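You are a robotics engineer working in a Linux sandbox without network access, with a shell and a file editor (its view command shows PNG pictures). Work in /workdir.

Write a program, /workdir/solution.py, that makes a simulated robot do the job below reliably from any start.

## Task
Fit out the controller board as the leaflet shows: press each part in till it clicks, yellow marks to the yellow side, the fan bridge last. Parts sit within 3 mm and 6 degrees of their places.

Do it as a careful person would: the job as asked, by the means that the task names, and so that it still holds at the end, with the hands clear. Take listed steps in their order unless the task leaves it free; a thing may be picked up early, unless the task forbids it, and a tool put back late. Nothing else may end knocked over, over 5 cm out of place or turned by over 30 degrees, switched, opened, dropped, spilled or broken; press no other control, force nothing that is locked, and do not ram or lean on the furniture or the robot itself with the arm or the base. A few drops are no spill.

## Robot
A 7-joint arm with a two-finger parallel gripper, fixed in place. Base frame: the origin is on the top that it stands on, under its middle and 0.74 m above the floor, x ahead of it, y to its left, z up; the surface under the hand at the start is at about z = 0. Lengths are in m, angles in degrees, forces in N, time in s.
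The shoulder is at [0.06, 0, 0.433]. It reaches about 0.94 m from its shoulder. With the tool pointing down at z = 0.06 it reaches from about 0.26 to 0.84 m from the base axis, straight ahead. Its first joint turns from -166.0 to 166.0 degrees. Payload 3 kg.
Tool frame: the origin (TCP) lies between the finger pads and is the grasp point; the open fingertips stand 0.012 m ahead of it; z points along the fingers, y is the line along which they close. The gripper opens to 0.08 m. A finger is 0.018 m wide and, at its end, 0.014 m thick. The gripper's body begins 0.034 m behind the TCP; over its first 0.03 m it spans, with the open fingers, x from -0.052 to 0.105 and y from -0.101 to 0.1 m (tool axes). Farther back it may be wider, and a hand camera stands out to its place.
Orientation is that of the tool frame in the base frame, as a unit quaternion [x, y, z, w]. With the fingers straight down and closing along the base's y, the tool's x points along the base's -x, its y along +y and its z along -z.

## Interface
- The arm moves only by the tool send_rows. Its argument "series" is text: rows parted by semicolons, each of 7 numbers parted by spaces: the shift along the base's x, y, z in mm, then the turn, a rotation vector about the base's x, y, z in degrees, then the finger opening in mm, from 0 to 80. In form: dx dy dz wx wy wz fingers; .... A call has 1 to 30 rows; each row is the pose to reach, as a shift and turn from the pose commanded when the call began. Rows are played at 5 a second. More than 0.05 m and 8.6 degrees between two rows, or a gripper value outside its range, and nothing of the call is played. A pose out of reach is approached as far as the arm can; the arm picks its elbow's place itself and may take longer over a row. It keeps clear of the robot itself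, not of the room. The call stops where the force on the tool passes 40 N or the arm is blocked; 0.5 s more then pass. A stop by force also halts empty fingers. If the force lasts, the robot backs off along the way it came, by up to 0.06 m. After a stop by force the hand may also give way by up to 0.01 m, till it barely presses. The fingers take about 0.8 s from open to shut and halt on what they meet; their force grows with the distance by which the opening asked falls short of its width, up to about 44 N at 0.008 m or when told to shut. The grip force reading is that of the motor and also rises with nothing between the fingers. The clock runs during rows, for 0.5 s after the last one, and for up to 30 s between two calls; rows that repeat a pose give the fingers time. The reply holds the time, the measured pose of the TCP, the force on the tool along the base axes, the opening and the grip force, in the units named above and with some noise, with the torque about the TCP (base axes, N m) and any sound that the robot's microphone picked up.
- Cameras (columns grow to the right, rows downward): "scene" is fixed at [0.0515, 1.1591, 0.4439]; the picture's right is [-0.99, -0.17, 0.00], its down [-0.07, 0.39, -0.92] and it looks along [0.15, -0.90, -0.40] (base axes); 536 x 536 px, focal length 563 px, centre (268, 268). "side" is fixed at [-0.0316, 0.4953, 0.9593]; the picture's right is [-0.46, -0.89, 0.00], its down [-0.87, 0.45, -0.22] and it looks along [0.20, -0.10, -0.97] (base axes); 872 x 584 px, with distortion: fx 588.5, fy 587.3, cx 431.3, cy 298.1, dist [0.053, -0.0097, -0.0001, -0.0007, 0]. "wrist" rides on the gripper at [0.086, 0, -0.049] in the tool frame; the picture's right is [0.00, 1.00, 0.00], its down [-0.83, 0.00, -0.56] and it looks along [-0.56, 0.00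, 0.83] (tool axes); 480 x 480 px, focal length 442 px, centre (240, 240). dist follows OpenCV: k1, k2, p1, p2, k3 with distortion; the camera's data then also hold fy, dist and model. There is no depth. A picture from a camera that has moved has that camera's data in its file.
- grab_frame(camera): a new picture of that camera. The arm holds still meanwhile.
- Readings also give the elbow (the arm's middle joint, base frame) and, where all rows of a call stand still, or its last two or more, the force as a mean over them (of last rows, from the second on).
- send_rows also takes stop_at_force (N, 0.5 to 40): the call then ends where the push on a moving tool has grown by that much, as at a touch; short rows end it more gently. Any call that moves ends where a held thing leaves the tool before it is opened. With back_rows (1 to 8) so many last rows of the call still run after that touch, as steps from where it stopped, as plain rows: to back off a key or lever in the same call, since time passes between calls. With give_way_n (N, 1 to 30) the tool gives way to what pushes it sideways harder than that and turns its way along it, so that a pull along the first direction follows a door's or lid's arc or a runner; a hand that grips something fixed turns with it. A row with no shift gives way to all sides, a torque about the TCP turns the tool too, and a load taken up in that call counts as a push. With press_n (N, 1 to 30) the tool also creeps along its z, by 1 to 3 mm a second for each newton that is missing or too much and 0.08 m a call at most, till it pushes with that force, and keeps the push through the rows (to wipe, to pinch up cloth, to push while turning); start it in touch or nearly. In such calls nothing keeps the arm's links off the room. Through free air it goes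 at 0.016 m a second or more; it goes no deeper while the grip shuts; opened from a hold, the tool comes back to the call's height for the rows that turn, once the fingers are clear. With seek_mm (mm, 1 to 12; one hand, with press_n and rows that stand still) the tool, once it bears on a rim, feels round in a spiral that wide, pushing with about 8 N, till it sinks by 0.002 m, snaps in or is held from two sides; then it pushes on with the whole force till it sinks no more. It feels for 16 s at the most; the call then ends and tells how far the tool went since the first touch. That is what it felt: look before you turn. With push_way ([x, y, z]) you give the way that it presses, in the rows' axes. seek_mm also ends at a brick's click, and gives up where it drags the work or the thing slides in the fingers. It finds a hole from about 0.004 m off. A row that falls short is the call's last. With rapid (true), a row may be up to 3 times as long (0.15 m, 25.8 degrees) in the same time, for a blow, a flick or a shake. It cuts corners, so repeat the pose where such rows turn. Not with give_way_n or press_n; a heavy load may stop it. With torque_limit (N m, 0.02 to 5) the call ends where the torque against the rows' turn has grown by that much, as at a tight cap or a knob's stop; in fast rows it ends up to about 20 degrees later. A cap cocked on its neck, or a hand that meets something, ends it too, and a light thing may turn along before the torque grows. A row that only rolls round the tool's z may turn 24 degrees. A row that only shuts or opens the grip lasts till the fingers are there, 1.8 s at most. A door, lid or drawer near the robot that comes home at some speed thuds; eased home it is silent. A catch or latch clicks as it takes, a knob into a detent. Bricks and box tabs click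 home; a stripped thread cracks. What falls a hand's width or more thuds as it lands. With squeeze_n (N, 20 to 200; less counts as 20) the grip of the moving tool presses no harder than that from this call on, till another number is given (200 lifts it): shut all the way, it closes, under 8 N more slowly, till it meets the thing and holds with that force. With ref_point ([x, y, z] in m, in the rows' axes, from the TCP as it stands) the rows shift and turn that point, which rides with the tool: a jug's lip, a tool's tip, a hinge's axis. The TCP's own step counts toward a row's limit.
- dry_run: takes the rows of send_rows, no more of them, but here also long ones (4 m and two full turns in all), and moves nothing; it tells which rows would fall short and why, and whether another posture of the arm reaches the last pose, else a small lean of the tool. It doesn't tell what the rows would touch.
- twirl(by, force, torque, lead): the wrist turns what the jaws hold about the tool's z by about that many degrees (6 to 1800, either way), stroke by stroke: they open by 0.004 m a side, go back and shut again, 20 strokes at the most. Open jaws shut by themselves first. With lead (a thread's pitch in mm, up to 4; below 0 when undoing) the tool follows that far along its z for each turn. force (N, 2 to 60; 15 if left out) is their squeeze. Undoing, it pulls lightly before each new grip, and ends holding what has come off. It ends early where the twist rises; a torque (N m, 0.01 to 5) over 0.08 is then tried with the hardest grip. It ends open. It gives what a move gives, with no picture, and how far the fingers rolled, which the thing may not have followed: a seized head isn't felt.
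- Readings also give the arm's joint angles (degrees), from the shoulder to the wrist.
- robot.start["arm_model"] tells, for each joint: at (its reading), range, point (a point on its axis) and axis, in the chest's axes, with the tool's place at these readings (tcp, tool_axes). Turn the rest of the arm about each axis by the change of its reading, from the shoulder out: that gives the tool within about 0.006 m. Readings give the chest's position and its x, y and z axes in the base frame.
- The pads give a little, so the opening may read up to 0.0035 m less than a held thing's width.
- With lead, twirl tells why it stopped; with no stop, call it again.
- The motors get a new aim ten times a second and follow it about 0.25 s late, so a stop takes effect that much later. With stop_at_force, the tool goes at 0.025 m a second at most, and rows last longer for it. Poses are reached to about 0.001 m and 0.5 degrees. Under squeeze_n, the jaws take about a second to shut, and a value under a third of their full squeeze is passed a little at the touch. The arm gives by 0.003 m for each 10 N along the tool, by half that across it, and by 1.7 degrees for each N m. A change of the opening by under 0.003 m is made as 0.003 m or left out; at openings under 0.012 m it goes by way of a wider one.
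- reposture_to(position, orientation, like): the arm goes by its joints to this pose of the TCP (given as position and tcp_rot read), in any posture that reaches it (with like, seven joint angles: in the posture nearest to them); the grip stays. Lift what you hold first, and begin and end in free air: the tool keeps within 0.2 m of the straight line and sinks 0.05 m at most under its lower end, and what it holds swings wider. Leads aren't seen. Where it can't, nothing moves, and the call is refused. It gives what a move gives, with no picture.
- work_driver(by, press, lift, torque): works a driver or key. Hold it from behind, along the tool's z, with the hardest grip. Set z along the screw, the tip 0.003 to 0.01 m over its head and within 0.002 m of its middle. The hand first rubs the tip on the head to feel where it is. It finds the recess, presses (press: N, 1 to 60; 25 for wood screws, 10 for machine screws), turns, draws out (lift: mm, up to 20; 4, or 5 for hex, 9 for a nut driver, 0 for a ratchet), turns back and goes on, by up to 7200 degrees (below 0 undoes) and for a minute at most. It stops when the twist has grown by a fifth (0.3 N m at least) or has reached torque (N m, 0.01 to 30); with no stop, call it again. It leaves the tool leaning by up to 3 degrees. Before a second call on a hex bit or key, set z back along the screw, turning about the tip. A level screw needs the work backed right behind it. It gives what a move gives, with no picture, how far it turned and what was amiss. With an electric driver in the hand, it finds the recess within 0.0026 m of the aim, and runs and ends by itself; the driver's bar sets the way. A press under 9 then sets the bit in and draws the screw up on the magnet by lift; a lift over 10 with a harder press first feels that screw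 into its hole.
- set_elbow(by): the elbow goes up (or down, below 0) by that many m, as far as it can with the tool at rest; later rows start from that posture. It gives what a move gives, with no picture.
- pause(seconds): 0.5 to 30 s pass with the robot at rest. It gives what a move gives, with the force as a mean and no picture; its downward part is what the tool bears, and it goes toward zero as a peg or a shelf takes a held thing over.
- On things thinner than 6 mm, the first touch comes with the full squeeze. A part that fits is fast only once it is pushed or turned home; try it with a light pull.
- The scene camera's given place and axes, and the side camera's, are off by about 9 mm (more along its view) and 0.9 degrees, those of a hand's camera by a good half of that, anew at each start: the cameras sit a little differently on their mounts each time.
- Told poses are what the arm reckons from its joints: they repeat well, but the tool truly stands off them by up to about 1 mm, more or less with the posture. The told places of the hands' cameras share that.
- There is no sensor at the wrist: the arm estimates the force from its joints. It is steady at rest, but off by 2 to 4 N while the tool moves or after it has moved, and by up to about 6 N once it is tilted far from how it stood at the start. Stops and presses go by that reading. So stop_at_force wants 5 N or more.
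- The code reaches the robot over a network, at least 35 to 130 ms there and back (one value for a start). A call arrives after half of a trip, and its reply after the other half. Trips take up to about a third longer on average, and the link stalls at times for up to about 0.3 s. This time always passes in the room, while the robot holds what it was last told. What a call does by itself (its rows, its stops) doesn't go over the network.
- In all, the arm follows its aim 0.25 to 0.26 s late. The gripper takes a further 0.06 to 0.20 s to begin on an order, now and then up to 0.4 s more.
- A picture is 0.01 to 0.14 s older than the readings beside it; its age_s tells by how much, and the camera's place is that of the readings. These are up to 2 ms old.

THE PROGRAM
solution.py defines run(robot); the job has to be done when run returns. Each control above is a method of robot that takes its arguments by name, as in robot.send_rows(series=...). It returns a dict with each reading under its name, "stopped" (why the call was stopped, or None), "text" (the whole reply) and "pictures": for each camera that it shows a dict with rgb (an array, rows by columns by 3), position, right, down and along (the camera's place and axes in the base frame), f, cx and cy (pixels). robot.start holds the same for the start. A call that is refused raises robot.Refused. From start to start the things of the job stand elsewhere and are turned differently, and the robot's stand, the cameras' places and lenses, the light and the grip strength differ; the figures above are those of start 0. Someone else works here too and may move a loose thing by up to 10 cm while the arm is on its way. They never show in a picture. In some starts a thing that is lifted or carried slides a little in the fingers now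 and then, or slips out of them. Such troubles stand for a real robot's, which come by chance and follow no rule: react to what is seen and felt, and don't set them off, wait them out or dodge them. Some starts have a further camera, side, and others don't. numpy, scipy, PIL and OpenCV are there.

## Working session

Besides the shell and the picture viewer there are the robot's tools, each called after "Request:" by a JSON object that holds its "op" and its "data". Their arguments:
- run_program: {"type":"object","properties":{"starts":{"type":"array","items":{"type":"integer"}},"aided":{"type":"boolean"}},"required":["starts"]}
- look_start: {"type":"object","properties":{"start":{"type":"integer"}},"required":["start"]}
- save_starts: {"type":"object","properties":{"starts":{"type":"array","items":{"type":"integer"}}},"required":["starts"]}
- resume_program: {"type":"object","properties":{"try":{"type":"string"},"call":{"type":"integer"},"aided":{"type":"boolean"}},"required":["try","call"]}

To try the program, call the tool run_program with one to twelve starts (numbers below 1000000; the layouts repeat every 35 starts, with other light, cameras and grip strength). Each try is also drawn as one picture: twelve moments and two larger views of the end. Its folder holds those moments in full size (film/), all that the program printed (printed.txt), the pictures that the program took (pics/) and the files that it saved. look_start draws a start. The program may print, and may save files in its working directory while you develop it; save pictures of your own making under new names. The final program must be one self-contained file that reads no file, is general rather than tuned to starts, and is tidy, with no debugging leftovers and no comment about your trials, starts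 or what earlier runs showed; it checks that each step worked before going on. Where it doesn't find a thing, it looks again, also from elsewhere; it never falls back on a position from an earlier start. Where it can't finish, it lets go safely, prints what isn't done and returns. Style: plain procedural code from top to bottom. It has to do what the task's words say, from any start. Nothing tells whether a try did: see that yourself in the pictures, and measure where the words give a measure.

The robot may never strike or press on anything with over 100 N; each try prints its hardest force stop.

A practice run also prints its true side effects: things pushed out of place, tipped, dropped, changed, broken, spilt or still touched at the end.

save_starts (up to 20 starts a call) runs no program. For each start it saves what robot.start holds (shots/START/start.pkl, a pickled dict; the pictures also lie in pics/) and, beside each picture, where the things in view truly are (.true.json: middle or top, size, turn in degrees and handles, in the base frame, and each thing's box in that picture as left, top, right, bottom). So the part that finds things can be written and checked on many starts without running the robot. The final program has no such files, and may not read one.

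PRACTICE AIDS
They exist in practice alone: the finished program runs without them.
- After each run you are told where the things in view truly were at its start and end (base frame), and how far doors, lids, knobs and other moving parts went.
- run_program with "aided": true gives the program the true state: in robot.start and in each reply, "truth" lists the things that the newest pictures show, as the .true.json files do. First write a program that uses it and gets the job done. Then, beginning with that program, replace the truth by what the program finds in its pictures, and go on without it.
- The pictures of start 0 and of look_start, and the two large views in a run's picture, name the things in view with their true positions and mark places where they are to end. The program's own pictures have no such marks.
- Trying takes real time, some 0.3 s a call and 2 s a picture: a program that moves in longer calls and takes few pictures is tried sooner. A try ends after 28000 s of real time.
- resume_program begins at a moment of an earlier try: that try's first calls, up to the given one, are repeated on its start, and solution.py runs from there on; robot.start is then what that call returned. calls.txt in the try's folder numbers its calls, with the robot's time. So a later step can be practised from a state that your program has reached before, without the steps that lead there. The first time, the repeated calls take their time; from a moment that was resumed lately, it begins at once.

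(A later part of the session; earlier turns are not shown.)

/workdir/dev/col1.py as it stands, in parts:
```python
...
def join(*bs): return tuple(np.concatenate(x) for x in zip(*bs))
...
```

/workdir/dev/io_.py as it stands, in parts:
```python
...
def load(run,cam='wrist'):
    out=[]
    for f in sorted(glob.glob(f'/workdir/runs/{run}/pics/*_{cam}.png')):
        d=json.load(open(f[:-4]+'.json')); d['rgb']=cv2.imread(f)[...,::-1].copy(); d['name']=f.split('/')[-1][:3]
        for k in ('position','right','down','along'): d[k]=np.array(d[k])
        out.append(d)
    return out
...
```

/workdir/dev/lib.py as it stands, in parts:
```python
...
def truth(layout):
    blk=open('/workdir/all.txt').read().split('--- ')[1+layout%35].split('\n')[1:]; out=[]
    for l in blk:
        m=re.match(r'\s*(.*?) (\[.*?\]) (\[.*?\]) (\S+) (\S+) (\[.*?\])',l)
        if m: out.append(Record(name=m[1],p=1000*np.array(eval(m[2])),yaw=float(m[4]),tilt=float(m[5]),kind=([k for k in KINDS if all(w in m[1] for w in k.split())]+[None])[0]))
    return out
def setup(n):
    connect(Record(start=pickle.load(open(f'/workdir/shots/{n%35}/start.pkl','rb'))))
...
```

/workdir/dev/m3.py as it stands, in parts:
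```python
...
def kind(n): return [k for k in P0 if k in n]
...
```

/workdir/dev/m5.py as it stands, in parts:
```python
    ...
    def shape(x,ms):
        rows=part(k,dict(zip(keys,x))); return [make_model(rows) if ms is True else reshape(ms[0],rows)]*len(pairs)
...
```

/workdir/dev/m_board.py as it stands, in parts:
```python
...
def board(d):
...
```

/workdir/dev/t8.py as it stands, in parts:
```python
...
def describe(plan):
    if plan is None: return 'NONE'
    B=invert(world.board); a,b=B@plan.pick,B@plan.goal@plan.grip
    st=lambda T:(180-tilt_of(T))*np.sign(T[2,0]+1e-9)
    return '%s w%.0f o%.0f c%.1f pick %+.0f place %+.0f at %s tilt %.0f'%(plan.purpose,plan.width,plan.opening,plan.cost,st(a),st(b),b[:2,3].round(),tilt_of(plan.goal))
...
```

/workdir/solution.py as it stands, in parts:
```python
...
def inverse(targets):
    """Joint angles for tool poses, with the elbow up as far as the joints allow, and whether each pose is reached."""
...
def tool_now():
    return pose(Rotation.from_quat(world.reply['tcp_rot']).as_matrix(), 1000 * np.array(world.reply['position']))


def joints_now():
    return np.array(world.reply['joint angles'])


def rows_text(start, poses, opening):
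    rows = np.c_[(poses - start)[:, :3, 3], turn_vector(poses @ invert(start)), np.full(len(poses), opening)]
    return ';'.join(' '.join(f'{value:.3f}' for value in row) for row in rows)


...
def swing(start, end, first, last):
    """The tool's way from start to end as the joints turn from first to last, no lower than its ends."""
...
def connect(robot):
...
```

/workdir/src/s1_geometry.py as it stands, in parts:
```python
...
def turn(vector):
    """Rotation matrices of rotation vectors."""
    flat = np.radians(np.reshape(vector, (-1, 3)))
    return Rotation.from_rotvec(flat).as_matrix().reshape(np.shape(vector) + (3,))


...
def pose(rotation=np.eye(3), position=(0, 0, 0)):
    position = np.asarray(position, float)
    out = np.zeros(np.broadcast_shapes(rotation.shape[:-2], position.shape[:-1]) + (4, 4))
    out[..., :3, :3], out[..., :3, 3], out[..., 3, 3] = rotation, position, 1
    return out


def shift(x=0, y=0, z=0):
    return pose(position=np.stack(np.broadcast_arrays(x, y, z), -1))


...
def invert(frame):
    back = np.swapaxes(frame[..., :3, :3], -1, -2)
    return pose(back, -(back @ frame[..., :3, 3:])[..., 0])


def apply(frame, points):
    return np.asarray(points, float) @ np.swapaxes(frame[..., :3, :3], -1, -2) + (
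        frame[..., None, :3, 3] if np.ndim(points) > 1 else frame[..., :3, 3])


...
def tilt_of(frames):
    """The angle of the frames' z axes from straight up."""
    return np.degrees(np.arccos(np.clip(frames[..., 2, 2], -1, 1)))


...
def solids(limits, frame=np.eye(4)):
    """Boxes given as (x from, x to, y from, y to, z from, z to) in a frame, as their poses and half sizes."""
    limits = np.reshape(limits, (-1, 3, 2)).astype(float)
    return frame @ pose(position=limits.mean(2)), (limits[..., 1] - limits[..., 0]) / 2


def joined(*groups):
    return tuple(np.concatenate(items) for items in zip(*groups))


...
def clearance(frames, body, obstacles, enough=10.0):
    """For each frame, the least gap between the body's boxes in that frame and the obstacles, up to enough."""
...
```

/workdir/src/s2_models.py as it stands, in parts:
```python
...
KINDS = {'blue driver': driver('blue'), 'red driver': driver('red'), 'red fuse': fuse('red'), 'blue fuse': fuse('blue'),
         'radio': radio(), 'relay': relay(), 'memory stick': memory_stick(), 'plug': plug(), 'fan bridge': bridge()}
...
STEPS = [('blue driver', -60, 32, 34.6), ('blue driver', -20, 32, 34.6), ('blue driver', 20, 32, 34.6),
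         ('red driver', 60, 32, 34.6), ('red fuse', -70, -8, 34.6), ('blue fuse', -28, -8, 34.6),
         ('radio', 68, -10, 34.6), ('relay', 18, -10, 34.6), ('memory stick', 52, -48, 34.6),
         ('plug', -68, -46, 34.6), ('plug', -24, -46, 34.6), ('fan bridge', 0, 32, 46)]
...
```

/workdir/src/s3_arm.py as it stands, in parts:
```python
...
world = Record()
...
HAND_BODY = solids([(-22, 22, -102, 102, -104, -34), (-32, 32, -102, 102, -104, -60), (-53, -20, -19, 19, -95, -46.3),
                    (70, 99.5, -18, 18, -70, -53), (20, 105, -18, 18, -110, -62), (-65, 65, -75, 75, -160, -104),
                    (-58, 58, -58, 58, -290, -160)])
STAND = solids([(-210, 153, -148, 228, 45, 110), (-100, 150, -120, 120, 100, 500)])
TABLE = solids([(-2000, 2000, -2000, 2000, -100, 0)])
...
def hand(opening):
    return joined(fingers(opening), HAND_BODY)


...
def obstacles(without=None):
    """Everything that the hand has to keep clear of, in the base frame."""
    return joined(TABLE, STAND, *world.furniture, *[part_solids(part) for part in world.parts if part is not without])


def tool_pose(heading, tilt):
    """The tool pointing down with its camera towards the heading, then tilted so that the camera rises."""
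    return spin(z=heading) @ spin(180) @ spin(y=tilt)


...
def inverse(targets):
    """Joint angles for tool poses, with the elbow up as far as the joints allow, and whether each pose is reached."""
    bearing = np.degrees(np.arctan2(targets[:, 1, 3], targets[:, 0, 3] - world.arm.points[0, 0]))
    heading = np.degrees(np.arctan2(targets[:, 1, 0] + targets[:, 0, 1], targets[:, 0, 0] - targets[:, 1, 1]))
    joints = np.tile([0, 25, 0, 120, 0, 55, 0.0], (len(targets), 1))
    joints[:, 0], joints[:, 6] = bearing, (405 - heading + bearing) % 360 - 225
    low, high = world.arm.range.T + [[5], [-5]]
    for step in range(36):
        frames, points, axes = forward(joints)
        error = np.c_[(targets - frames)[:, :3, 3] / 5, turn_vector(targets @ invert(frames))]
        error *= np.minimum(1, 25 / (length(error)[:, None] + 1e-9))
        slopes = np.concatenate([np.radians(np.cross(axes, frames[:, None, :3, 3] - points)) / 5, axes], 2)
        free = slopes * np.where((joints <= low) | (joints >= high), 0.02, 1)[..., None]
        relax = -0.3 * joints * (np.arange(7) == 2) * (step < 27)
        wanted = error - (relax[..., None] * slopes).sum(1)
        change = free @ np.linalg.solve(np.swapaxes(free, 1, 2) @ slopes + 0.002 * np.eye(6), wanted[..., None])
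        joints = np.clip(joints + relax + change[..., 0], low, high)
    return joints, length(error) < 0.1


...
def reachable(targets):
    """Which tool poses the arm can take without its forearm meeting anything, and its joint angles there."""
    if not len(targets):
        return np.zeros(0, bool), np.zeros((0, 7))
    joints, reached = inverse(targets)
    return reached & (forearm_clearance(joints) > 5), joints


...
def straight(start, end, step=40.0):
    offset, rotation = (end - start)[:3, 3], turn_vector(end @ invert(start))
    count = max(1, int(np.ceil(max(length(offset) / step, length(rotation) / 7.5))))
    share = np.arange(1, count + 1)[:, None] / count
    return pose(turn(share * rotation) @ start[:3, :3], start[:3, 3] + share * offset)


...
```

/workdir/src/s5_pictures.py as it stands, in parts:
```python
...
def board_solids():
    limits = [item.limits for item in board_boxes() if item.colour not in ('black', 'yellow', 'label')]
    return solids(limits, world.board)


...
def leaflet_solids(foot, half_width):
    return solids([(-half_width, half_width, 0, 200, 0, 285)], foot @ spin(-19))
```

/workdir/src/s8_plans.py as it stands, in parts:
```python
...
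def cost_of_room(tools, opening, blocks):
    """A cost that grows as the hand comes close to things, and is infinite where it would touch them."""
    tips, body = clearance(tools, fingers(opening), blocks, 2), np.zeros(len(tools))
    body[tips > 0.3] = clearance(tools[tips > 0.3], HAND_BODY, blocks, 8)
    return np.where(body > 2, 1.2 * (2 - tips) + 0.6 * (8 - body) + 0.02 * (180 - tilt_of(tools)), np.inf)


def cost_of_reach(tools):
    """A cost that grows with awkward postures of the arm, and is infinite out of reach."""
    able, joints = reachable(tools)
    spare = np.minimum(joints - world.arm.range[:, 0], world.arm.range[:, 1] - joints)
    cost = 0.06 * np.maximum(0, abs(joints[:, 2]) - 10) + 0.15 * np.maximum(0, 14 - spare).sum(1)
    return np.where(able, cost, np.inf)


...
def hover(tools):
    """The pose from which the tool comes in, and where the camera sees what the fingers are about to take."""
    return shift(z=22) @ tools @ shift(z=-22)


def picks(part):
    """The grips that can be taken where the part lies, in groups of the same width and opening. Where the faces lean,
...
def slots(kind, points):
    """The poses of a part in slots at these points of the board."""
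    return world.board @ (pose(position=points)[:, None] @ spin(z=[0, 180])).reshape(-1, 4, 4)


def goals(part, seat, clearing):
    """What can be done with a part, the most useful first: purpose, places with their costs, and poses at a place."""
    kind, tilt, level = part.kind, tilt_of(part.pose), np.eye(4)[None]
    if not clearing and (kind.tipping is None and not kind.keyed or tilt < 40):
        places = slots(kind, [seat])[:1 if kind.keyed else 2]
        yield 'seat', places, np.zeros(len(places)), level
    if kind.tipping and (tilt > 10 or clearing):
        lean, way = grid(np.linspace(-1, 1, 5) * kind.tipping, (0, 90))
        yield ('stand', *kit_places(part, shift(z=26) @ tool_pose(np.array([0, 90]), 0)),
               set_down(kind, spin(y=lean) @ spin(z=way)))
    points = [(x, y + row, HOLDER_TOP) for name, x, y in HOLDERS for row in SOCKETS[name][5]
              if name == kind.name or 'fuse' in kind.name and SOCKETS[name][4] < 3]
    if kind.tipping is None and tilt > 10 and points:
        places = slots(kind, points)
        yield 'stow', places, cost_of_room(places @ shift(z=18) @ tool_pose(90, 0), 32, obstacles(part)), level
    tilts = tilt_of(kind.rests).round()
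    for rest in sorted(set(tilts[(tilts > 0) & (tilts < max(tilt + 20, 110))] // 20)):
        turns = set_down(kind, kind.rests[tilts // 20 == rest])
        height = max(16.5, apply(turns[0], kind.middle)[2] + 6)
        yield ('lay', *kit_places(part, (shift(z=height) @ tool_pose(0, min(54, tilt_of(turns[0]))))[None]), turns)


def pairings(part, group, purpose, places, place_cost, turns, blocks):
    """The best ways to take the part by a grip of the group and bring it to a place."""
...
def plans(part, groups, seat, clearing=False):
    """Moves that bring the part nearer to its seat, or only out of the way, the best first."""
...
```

```bash
cd /workdir/dev; cat > t9.py <<'EOF'
from t8 import *
# memory stick and fuses in every layout, from the truth
for n in range(35):
    setup(n); T=truth(n); b=[t for t in T if t.name=='controller board'][0]; world.board=pose(turn([0,0,b.yaw]),b.p*[1,1,0])
    L=[t for t in T if t.name=='leaflet']; foot=pose(turn([0,0,L[0].yaw]),L[0].p*[1,1,0])@shift(y=-96) if L else world.board@shift(y=190)
    world.furniture=[board_solids(),leaflet_solids(foot,215)]; k=KINDS['memory stick']; P=slots(k,[(262,-25,21.8)])[0]; bl=obstacles()
    ang=np.arange(-40,41,10); row=''
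    for h in (90,270,0,180):
        tl=P@shift(z=22)@tool_pose(np.full(9,h),ang); a=cost_of_room(tl,25,bl)<99; r=cost_of_reach(tl)<99
        row+=''.join('o' if x and y else 'r' if x else 'c' for x,y in zip(a,r))+' '
    row+='  fuse '
    for x in (-70,-28):
        for h,t in ((270,-35),(90,-35),(90,53),(270,53)):
            tl=(world.board@shift(x,-8,52)@tool_pose(h,t))[None]; row+='o' if cost_of_reach(tl)[0]<99 and clearance(tl,HAND_BODY,joined(STAND,world.furniture[1]))[0]>2 else '.'
        row+=' '
    print(n,apply(invert(world.board),np.zeros(3))[:2].round(),row,bool(L))
EOF
python t9.py
```

```text
0 [ 370. -240.] ooroccccc cccccccoo ccccccccc ccccccccc   fuse oooo oooo  True
1 [ 520. -140.] ooorrcccc ccccrrooo ccccroooo cooorcccc   fuse ooo. ooo.  False
2 [ 470. -240.] ooooocccc ccccccooo ccccccccc ccccccccc   fuse ooo. ooo.  True
3 [ 470. -240.] oooorrccc cccrroooo cccrroooo cooorrccc   fuse ooo. ooo.  TrueTraceback (most recent call last):
  File "/workdir/dev/t9.py", line 4, in <module>
    setup(n); T=truth(n); b=[t for t in T if t.name=='controller board'][0]; world.board=pose(turn([0,0,b.yaw]),b.p*[1,1,0])
                            ~~~~~~~~~~~~~~~~~~~~~~~~~~~~~~~~~~~~~~~~~~~~^^^
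IndexError: list index out of range
```

```bash
cd /workdir/dev; sed -i "s/b=\[t for t in T if t.name=='controller board'\]\[0\];/b=[t for t in T if t.name=='controller board']\n    if not b: continue\n    b=b[0];/" t9.py; python t9.py | tail -n +5; grep -n "STAND\|slab" *.py | head -5
```

```text
5 [ 520. -140.] ooorrcccc ccccrrooo ccccroooo cooorcccc   fuse ooo. ooo.  False
6 [520. -90.] oorrrrrro orrrrrroo cccccrooo coorrcccc   fuse ooo. ooo.  False
7 [ 420. -140.] ccccccccc ccccccccc ccccccccc ccccccccc   fuse ooo. ooo.  True
8 [ 520. -190.] ooocccccc ccccccooo ccccccooo coccccccc   fuse ooo. ooo.  True
9 [ 420. -190.] occcccccc cccccccco cccccccco ccccccccc   fuse ooo. ooo.  True
10 [ 470. -140.] occcccccc cccccccco cccccccco ccccccccc   fuse ooo. ooo.  False
13 [ 470. -240.] ooooocccc ccccccooo ccccccccc ccccccccc   fuse ooo. ooo.  True
14 [ 470. -240.] ooooocccc ccccccooo ccccccccc ccccccccc   fuse ooo. ooo.  True
15 [ 470. -240.] ooooocccc ccccccooo ccccccccc ccccccccc   fuse ooo. ooo.  True
17 [ 470. -240.] ooooocccc ccccccooo ccccccccc ccccccccc   fuse ooo. ooo.  True
18 [ 470. -240.] oooorrccc cccrroooo cccrroooo cooorrccc   fuse oooo oooo  True
19 [ 470. -240.] ooooocccc ccccccooo ccccccccc ccccccccc   fuse ooo. ooo.  True
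20 [ 420. -190.] occcccccc cccccccoo ccccccccc ccccccccc   fuse ooo. ooo.  False
21 [ 420. -190.] occcccccc cccccccco ccccccccc ccccccccc   fuse oooo ooo.  True
22 [ 470. -240.] oooorrccc cccrroooo cccrroooo cooorrccc   fuse ooo. ooo.  False
23 [ 520. -240.] ooooorrrr rrrrooooo crrrooooo coooorrrc   fuse oooo oooo  True
24 [ 420. -240.] ooorrcccc ccccrrooo ccccrrooo cooorcccc   fuse ooo. ooo.  False
25 [ 420. -240.] oooorcccc ccccccooo cccccccoo coccccccc   fuse ooo. ooo.  False
27 [ 470. -240.] ooooocccc ccccccooo ccccccccc ccccccccc   fuse ooo. ooo.  True
28 [ 520. -190.] ooocccccc ccccccooo ccccccooo coccccccc   fuse ooo. ooo.  True
29 [520. -90.] ooccccccc cccccccoo cccccoooo cooorcccc   fuse ooo. ooo.  False
30 [ 520. -190.] ooooorrcc ccrrooooo cccrooooo coooorccc   fuse ooo. ooo.  True
31 [ 520. -190.] ooooorrcc ccrrooooo cccrooooo coooorccc   fuse ooo. ooo.  False
33 [ 520. -190.] ooocccccc ccccccooo ccccccooo coccccccc   fuse ooo. ooo.  False
34 [ 520. -190.] ooooorrcc ccrrooooo cccrooooo coooorccc   fuse ooo. ooo.  True
t9.py:16:            tl=(world.board@shift(x,-8,52)@tool_pose(h,t))[None]; row+='o' if cost_of_reach(tl)[0]<99 and clearance(tl,HAND_BODY,joined(STAND,world.furniture[1]))[0]>2 else '.'
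```

```bash
cd /workdir/dev; python - <<'EOF'
from lib import *
s=''
for n in range(35):
    m=[t for t in truth(n) if t.kind=='memory stick']
    s+='%d:%s '%(n,(m[0].p[:2].round().astype(int).tolist(),int(m[0].yaw)) if m else None)
print(s)
ims=[]
for n in (7,9,10):
    f=glob.glob(f'/workdir/shots/{n}/pics/000_side.png') or glob.glob(f'/workdir/shots/{n}/pics/000_scene.png'); im=cv2.imread(f[0]); ims.append(cv2.resize(im,(int(im.shape[1]*400/im.shape[0]),400)))
cv2.imwrite('/workdir/pics/a.png',np.hstack(ims))
EOF
grep -h "would\|fall" ../runs/013_start0/printed.txt | head -3 | cut -c1-400
```

```text
0:([215, 108], -90) 1:([264, 101], -135) 2:([215, 208], -90) 3:([299, -5], -135) 4:([165, 258], -90) 5:([264, 101], -135) 6:([258, -65], -180) 7:([30, -193], 135) 8:([165, 258], -90) 9:([228, -5], -135) 10:([228, 66], -135) 11:([101, -193], 135) 12:([228, 136], -135) 13:([215, 208], -90) 14:([215, 208], -90) 15:([215, 208], -90) 16:([228, 136], -135) 17:([215, 208], -90) 18:([299, -5], -135) 19:([215, 208], -90) 20:([165, 158], -90) 21:([158, -165], 180) 22:([299, -5], -135) 23:([334, 30], -135) 24:([264, -40], -135) 25:([158, -215], -180) 26:([264, 30], -135) 27:([215, 208], -90) 28:([165, 258], -90) 29:([136, -228], 135) 30:([299, 66], -135) 31:([299, 66], -135) 32:([165, 258], -90) 33:([165, 258], -90) 34:([299, 66], -135) 
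```

View /workdir/pics/a.png

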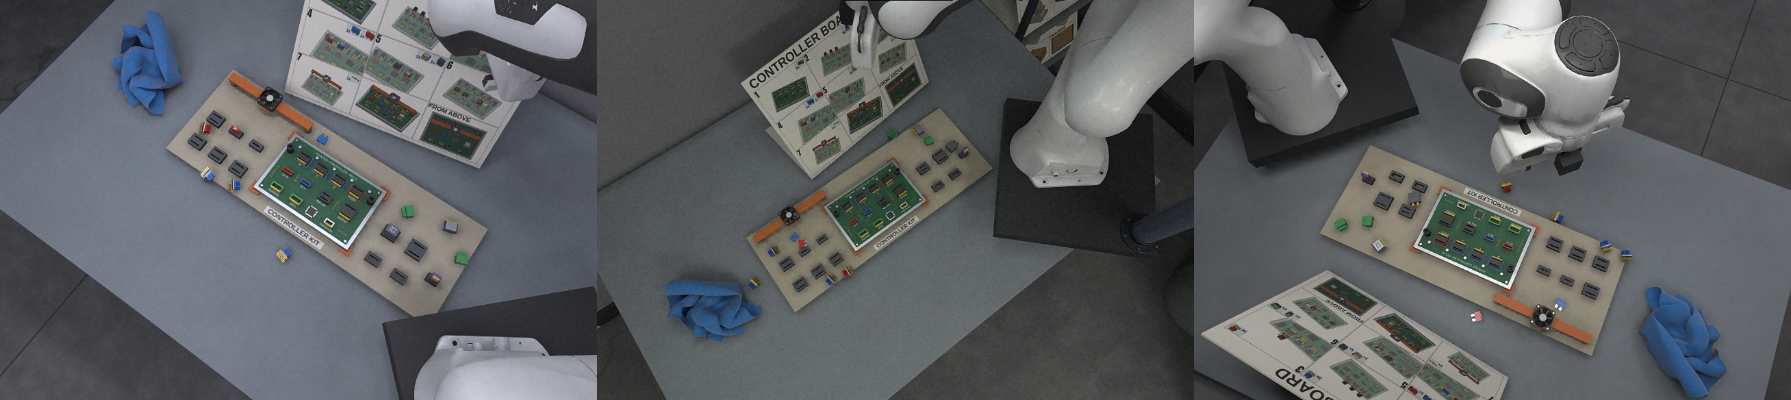

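```bash
cd /workdir/dev; cat > e8.py <<'EOF'


def run(robot):
    import pickle
    connect(robot); out=[]
    for x,y,yaw in [(30,-193,135),(101,-193,135),(165,158,-90),(158,-165,180),(228,-5,-135),(228,66,-135),(165,258,-90),(158,-215,180),(215,108,-90),(228,136,-135)]:
        line=''
        for h in (90,270,0,180):
            for t in range(-50,51,10):
                T=shift(x,y,45)@tool_pose(yaw+h,t); q,ok=inverse(T[None])
                up=shift(x*0.5,y*0.5,150)@T; q1,ok1=inverse(up[None])
                if not ok[0] or not ok1[0]: line+='r'; continue
                P=swing(tool_now(),up,joints_now(),q1[0])[0]; P=P[::-1][::len(P)//24+1][::-1]
                P=np.concatenate([P,[hover(T),T]])
                try: txt=robot.dry_run(series=rows_text(tool_now(),P,30))
                except robot.Refused as e: txt='REF '+str(e)
                txt=txt if isinstance(txt,str) else txt['text']
                out.append((T,len(P),txt)); line+='o' if 'would fall short' not in txt and 'REF' not in txt else 'b' if 'body' in txt else 'x'
            line+=' '
        print(x,y,line)
    pickle.dump(out,open('probe.pkl','wb'))
EOF
cat ../src/s*.py e8.py > ../solution.py
```

```text
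(no output)
```

Request:
{"op": "run_program", "data": {"starts": [0], "aided": true}}

```text
start 0: the program ran to its end; ended at 27 s after 188 calls; force stops 0; side effects: none; picture: runs/015_start0/film.png
truly, at the start (base frame, m): blue stepper driver middle [0.187, 0.666, 0.019], turned 113.0 degrees; blue stepper driver middle [0.123, 0.331, 0.01], turned -85.0 degrees; blue stepper driver middle [0.109, 0.651, 0.007], turned 40.0 degrees; red stepper driver middle [0.251, 0.698, 0.01], turned 162.0 degrees; red blade fuse middle [0.265, 0.538, 0.015], turned -80.0 degrees; blue blade fuse middle [0.377, 0.424, 0.003], turned -156.0 degrees; grey relay middle [0.323, 0.124, 0.02], turned -41.0 degrees; silver radio module middle [0.326, 0.183, 0.02], turned 118.0 degrees; green terminal plug middle [0.283, 0.214, 0.019], turned -137.0 degrees; green terminal plug middle [0.249, 0.128, 0.019], turned 162.0 degrees; purple memory stick middle [0.215, 0.108, 0.031], turned -90.0 degrees; orange fan bridge middle [0.334, 0.555, 0.03], turned -90.0 degrees; leaflet middle [0.549, 0.368, 0.133], turned -90.0 degrees; controller board middle [0.24, 0.37, 0.029], turned -90.0 degrees; controller kit board middle [0.25, 0.37, 0.011], turned -90.0 degrees
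truly, at the end (base frame, m): blue stepper driver middle [0.187, 0.666, 0.019], turned 113.0 degrees; blue stepper driver middle [0.123, 0.331, 0.01], turned -85.0 degrees; blue stepper driver middle [0.109, 0.651, 0.007], turned 40.0 degrees; red stepper driver middle [0.251, 0.698, 0.01], turned 162.0 degrees; red blade fuse middle [0.265, 0.538, 0.015], turned -80.0 degrees; blue blade fuse middle [0.377, 0.424, 0.003], turned -156.0 degrees; grey relay middle [0.323, 0.124, 0.02], turned -41.0 degrees; silver radio module middle [0.326, 0.183, 0.02], turned 118.0 degrees; green terminal plug middle [0.283, 0.214, 0.019], turned -137.0 degrees; green terminal plug middle [0.249, 0.128, 0.019], turned 162.0 degrees; purple memory stick middle [0.215, 0.108, 0.031], turned -90.0 degrees; orange fan bridge middle [0.334, 0.555, 0.03], turned -90.0 degrees; leaflet middle [0.549, 0.368, 0.133], turned -90.0 degrees; controller board middle [0.24, 0.37, 0.029], turned -90.0 degrees; controller kit board middle [0.25, 0.37, 0.011], turned -90.0 degrees
30 -193 oobrrrrrrrr rrrrrrrrboo rrrrrrrrboo xxxxrrrrrrr 
101 -193 oobrrrrrrrb rrrrrrrrboo rrrrrrooooo oooobrrrrrr 
165 158 ooobrrrrrrr rrrrrrroooo rrrrrrbrbbb bbbrbrrrrrr 
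158 -165 ooorbrrrrrr rrrrrrorooo rrrrrrrrooo oooorrrrrrr 
228 -5 oooorrrrrrx rrrrrrroooo rrrrrrroooo oooorrrrrrr 
228 66 oooorrrrrbb rrrrrrroooo rrrrrrroooo xxbbrrrrrrr 
165 258 ooooobbbbbb rbbbbbooooo rrrrroooooo bbbbbbrrrrr 
158 -215 ooooorrrrrr rrrrrrooooo bbrrrrooooo oooobrrrrrr 
215 108 ooororrrrrr rrrrrrorooo brrrrrrbbbb bbbbrrrrrrr 
228 136 ooorrrrrbbb bbbrrrrrooo rrrrrrroooo bbbbrrrrrrr
```

```bash
cd /workdir/dev; python - <<'EOF'
from lib import *
out=pickle.load(open('../runs/015_start0/probe.pkl','rb'))
T=np.array([o[0] for o in out]); ok=np.array(['would fall short' not in o[2] for o in out])
print([o[2][:230] for o in out if 'would fall' in o[2]][::14])
slab=solids([(-200,143,-138,218,55,100)]); base=solids([(-100,135,-65,65,100,500),(-100,110,-100,100,100,500)])
for nm,ob in (('slab',slab),('base',base)):
  G=np.array([clearance(T,(hand(30)[0][i:i+1],hand(30)[1][i:i+1]),ob,60) for i in range(11)]).T
  print(nm,'least per box when ok',G[ok].min(0).round()); print(' ok',np.sort(G[ok].min(1))[:14].round(),'\n bad',np.sort(G[~ok].min(1)).round())
EOF
```

```text
["would fall short: row 24 (row 24: the arm would meet the robot's body; short by 0.008 m and 0.0 degrees; no clear posture reaches the last pose from here; it does with the tool turned by [-1.0, 14.0, 5.0] degrees about the base ax", "would fall short: row 16, 17 (row 16: the arm would meet the robot's body; short by 0.049 m and 0.0 degrees; no clear posture reaches the last pose from here)", "would fall short: row 16 (row 16: the arm would meet the robot's body; short by 0.019 m and 0.0 degrees; no clear posture reaches the last pose from here; it does with the tool turned by [-11.0, 11.0, 0.0] degrees about the base a", "would fall short: row 14, 15, 16, 17, 18, 19, 20, 21, 22 (row 14: the arm would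 meet the robot's body; short by 0.002 m and 89.0 degrees; another posture of the arm reaches the last pose)", "would fall short: row 20 (row 20: the arm would meet the robot's body; short by 0.033 m and 0.0 degrees; no clear posture reaches the last pose from here; it does with the tool turned by [0.0, 28.0, -10.0] degrees about the base a"]
slab least per box when ok [  8.   8.   9.   7. -14.   2.   8.   4.   7.  49.  60.]
 ok [-14. -14. -14. -14. -14.  -9.  -9.  -9.  -9.  -9.  -7.  -1.   0.   0.] 
 bad [-50. -50. -47. -47. -44. -44. -44. -44. -43. -43. -41. -41. -37. -37. -34. -34. -34. -30. -30. -30. -30. -30. -30. -30. -30. -30. -30. -30. -25. -25. -25. -25. -25. -25. -24. -20. -20. -19. -19.
 -19. -19. -19. -19. -14. -10. -10.  -9.  -7.  -3.  -1.   0.   0.   2.   3.   3.   6.   6.   8.  11.  11.  16.  16.  19.  21.  21.  25.  28.]
base least per box when ok [60. 60. 58. 53. 18. 13. 36. 11.  7. 13. 31.]
 ok [ 7. 12. 13. 13. 14. 14. 14. 14. 14. 14. 18. 22. 22. 22.] 
 bad [-59. -36. -36. -36. -22.   3.   3.   7.   7.   7.   7.   7.   7.  10.  10.  12.  12.  13.  13.  13.  14.  18.  19.  19.  19.  22.  22.  22.  22.  22.  22.  25.  25.  27.  29.  33.  33.  36.  37.
  37.  41.  47.  56.  56.  56.  56.  56.  56.  56.  56.  56.  56.  56.  57.  60.  60.  60.  60.  60.  60.  60.  60.  60.  60.  60.  60.  60.]
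```

```bash
cd /workdir/src; python - <<'EOF'
s=open('s3_arm.py').read()
s=s.replace("STAND = solids([(-210, 153, -148, 228, 45, 110), (-100, 150, -120, 120, 100, 500)])","STAND = solids([(-202, 145, -140, 220, 53, 102), (-100, 140, -65, 65, 100, 500), (-100, 115, -103, 103, 100, 500)])")
open('s3_arm.py','w').write(s)
s=open('s8_plans.py').read()
s=s.replace('''    return np.where(able, cost, np.inf)
''','''    return np.where(able, cost + 0.15 * (30 - clearance(tools, HAND_BODY, STAND, 30)), np.inf)
''').replace('''"""A cost that grows with awkward postures of the arm, and is infinite out of reach."""''','''"""A cost that grows with awkward postures and near the robot's own body, and is infinite out of reach."""''')
s=s.replace('''    tilts = tilt_of(kind.rests).round()
    for rest in sorted(set(tilts[(tilts > 0) & (tilts < max(tilt + 20, 110))] // 20)):
''','''    tilts = tilt_of(kind.rests).round()
    for rest in sorted(set(tilts[(tilts > 0) & (tilts < max(tilt + 20, 110))] // 20)) if tilt > 10 else []:
''')
open('s8_plans.py','w').write(s)
EOF
cd ../dev; python - <<'EOF'
from t8 import *
for n in (7,11,20,21,9,10,4,25,0,12,6,29):
    setup(n); m=[t for t in truth(n) if t.kind=='memory stick'][0]; world.board=pose(turn([0,0,m.yaw]),m.p*[1,1,0])@shift(-262,25)
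    world.furniture=[board_solids(),leaflet_solids(world.board@shift(y=190),215)]; k=KINDS['memory stick']
    world.parts=[Record(kind=KINDS[s[0]],pose=world.board@shift(*s[1:])) for s in STEPS[:8]]; part=Record(kind=k,pose=world.board@shift(262,-25,21.8))
    print(n,describe(next(plans(part,picks(part),STEPS[8][1:]),None)))
EOF
```

```text
7 seat w8 o18 c24.7 pick +60 place +60 at [ 39. -48.] tilt 0
11 seat w8 o18 c11.6 pick +33 place +33 at [ 48. -48.] tilt 0
20 seat w17 o27 c9.2 pick +30 place +30 at [ 52. -45.] tilt 0
21 seat w17 o27 c9.5 pick +33 place +33 at [ 52. -45.] tilt 0
9 seat w17 o27 c11.1 pick +33 place +33 at [ 52. -45.] tilt 0
10 seat w17 o27 c10.7 pick +33 place +33 at [ 52. -45.] tilt 0
4 seat w8 o18 c8.6 pick +15 place +15 at [ 50. -48.] tilt 0
25 NONE
0 seat w17 o27 c8.2 pick -30 place -30 at [ 52. -45.] tilt 0
12 seat w17 o27 c10.6 pick +30 place +30 at [ 52. -45.] tilt 0
6 seat w8 o18 c7.2 pick -18 place -18 at [ 50. -48.] tilt 0
29 seat w8 o18 c6.8 pick +18 place +18 at [ 50. -48.] tilt 0
```

```bash
cd /workdir/dev; sed -i 's/world.arm.range.T + \[\[5\], \[-5\]\]/world.arm.range.T + [[3], [-3]]/' ../src/s3_arm.py; python - <<'EOF'
from t8 import *
for n in (25,):
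    setup(n); m=[t for t in truth(n) if t.kind=='memory stick'][0]; world.board=pose(turn([0,0,m.yaw]),m.p*[1,1,0])@shift(-262,25)
    world.furniture=[board_solids(),leaflet_solids(world.board@shift(y=190),215)]; k=KINDS['memory stick']
    world.parts=[Record(kind=KINDS[s[0]],pose=world.board@shift(*s[1:])) for s in STEPS[:8]]; part=Record(kind=k,pose=world.board@shift(262,-25,21.8))
    G=picks(part); bl=obstacles(part); print(world.arm.range.T)
    for purpose,pl,pc,tu in goals(part,STEPS[8][1:],False):
        F=sorted([p for g in G for p in pairings(part,g,purpose,pl,pc,tu,bl)],key=lambda p:p.cost)
        for plan in F[:24:4]:
            ways=np.concatenate([straight(hover(plan.pick), plan.pick, 12)[:-1], shift(z=[15, 30]) @ plan.pick,shift(z=[15, 30]) @ plan.goal @ plan.grip])
            print(describe(plan),clearance(ways,hand(plan.opening),bl,2),reachable(ways)[0]*1,inverse(plan.pick[None])[0])
EOF
```

```text
[[-164.  -99. -164.    6. -164.  -33. -209.]
 [ 164.   99.  164.  174.  164.  179.  119.]]
seat w17 o27 c5.8 pick -6 place -6 at [ 52. -47.] tilt 0 [2. 2. 2. 2. 2. 2. 2.] [0 1 1 1 0 1 1] [[ -71.11   36.32    2.29  168.26   -2.36  -18.96 -157.  ]]
seat w17 o27 c5.9 pick -6 place -6 at [ 52. -49.] tilt 0 [2. 2. 2. 2. 2. 2. 2.] [0 0 1 1 0 1 1] [[ -70.88   36.06    2.11  168.6    -2.73  -19.05 -156.57]]
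seat w17 o27 c5.9 pick -6 place -6 at [ 52. -44.] tilt 0 [2. 2. 2. 2. 2. 2. 2.] [0 1 1 1 0 1 1] [[ -71.39   36.22    2.29  167.83   -2.35  -18.43 -157.27]]
seat w8 o18 c10.3 pick +27 place +27 at [ 49. -48.] tilt 0 [2. 2. 2. 2. 2. 2. 2.] [1 1 1 1 1 1 1] [[-55.44  32.58  -6.69 155.71 -75.46  20.61  15.4 ]]
seat w8 o18 c10.5 pick +27 place +27 at [ 48. -48.] tilt 0 [2. 2. 2. 2. 2. 2. 2.] [1 1 1 1 1 1 1] [[-55.87  32.07  -6.15 155.93 -75.01  20.99  14.96]]
seat w8 o18 c10.6 pick +33 place +33 at [ 48. -48.] tilt 0 [2. 2. 2. 2. 2. 2. 2.] [1 1 1 1 1 1 1] [[-54.29  33.14  -3.62 154.52 -67.44  27.7   11.54]]
```

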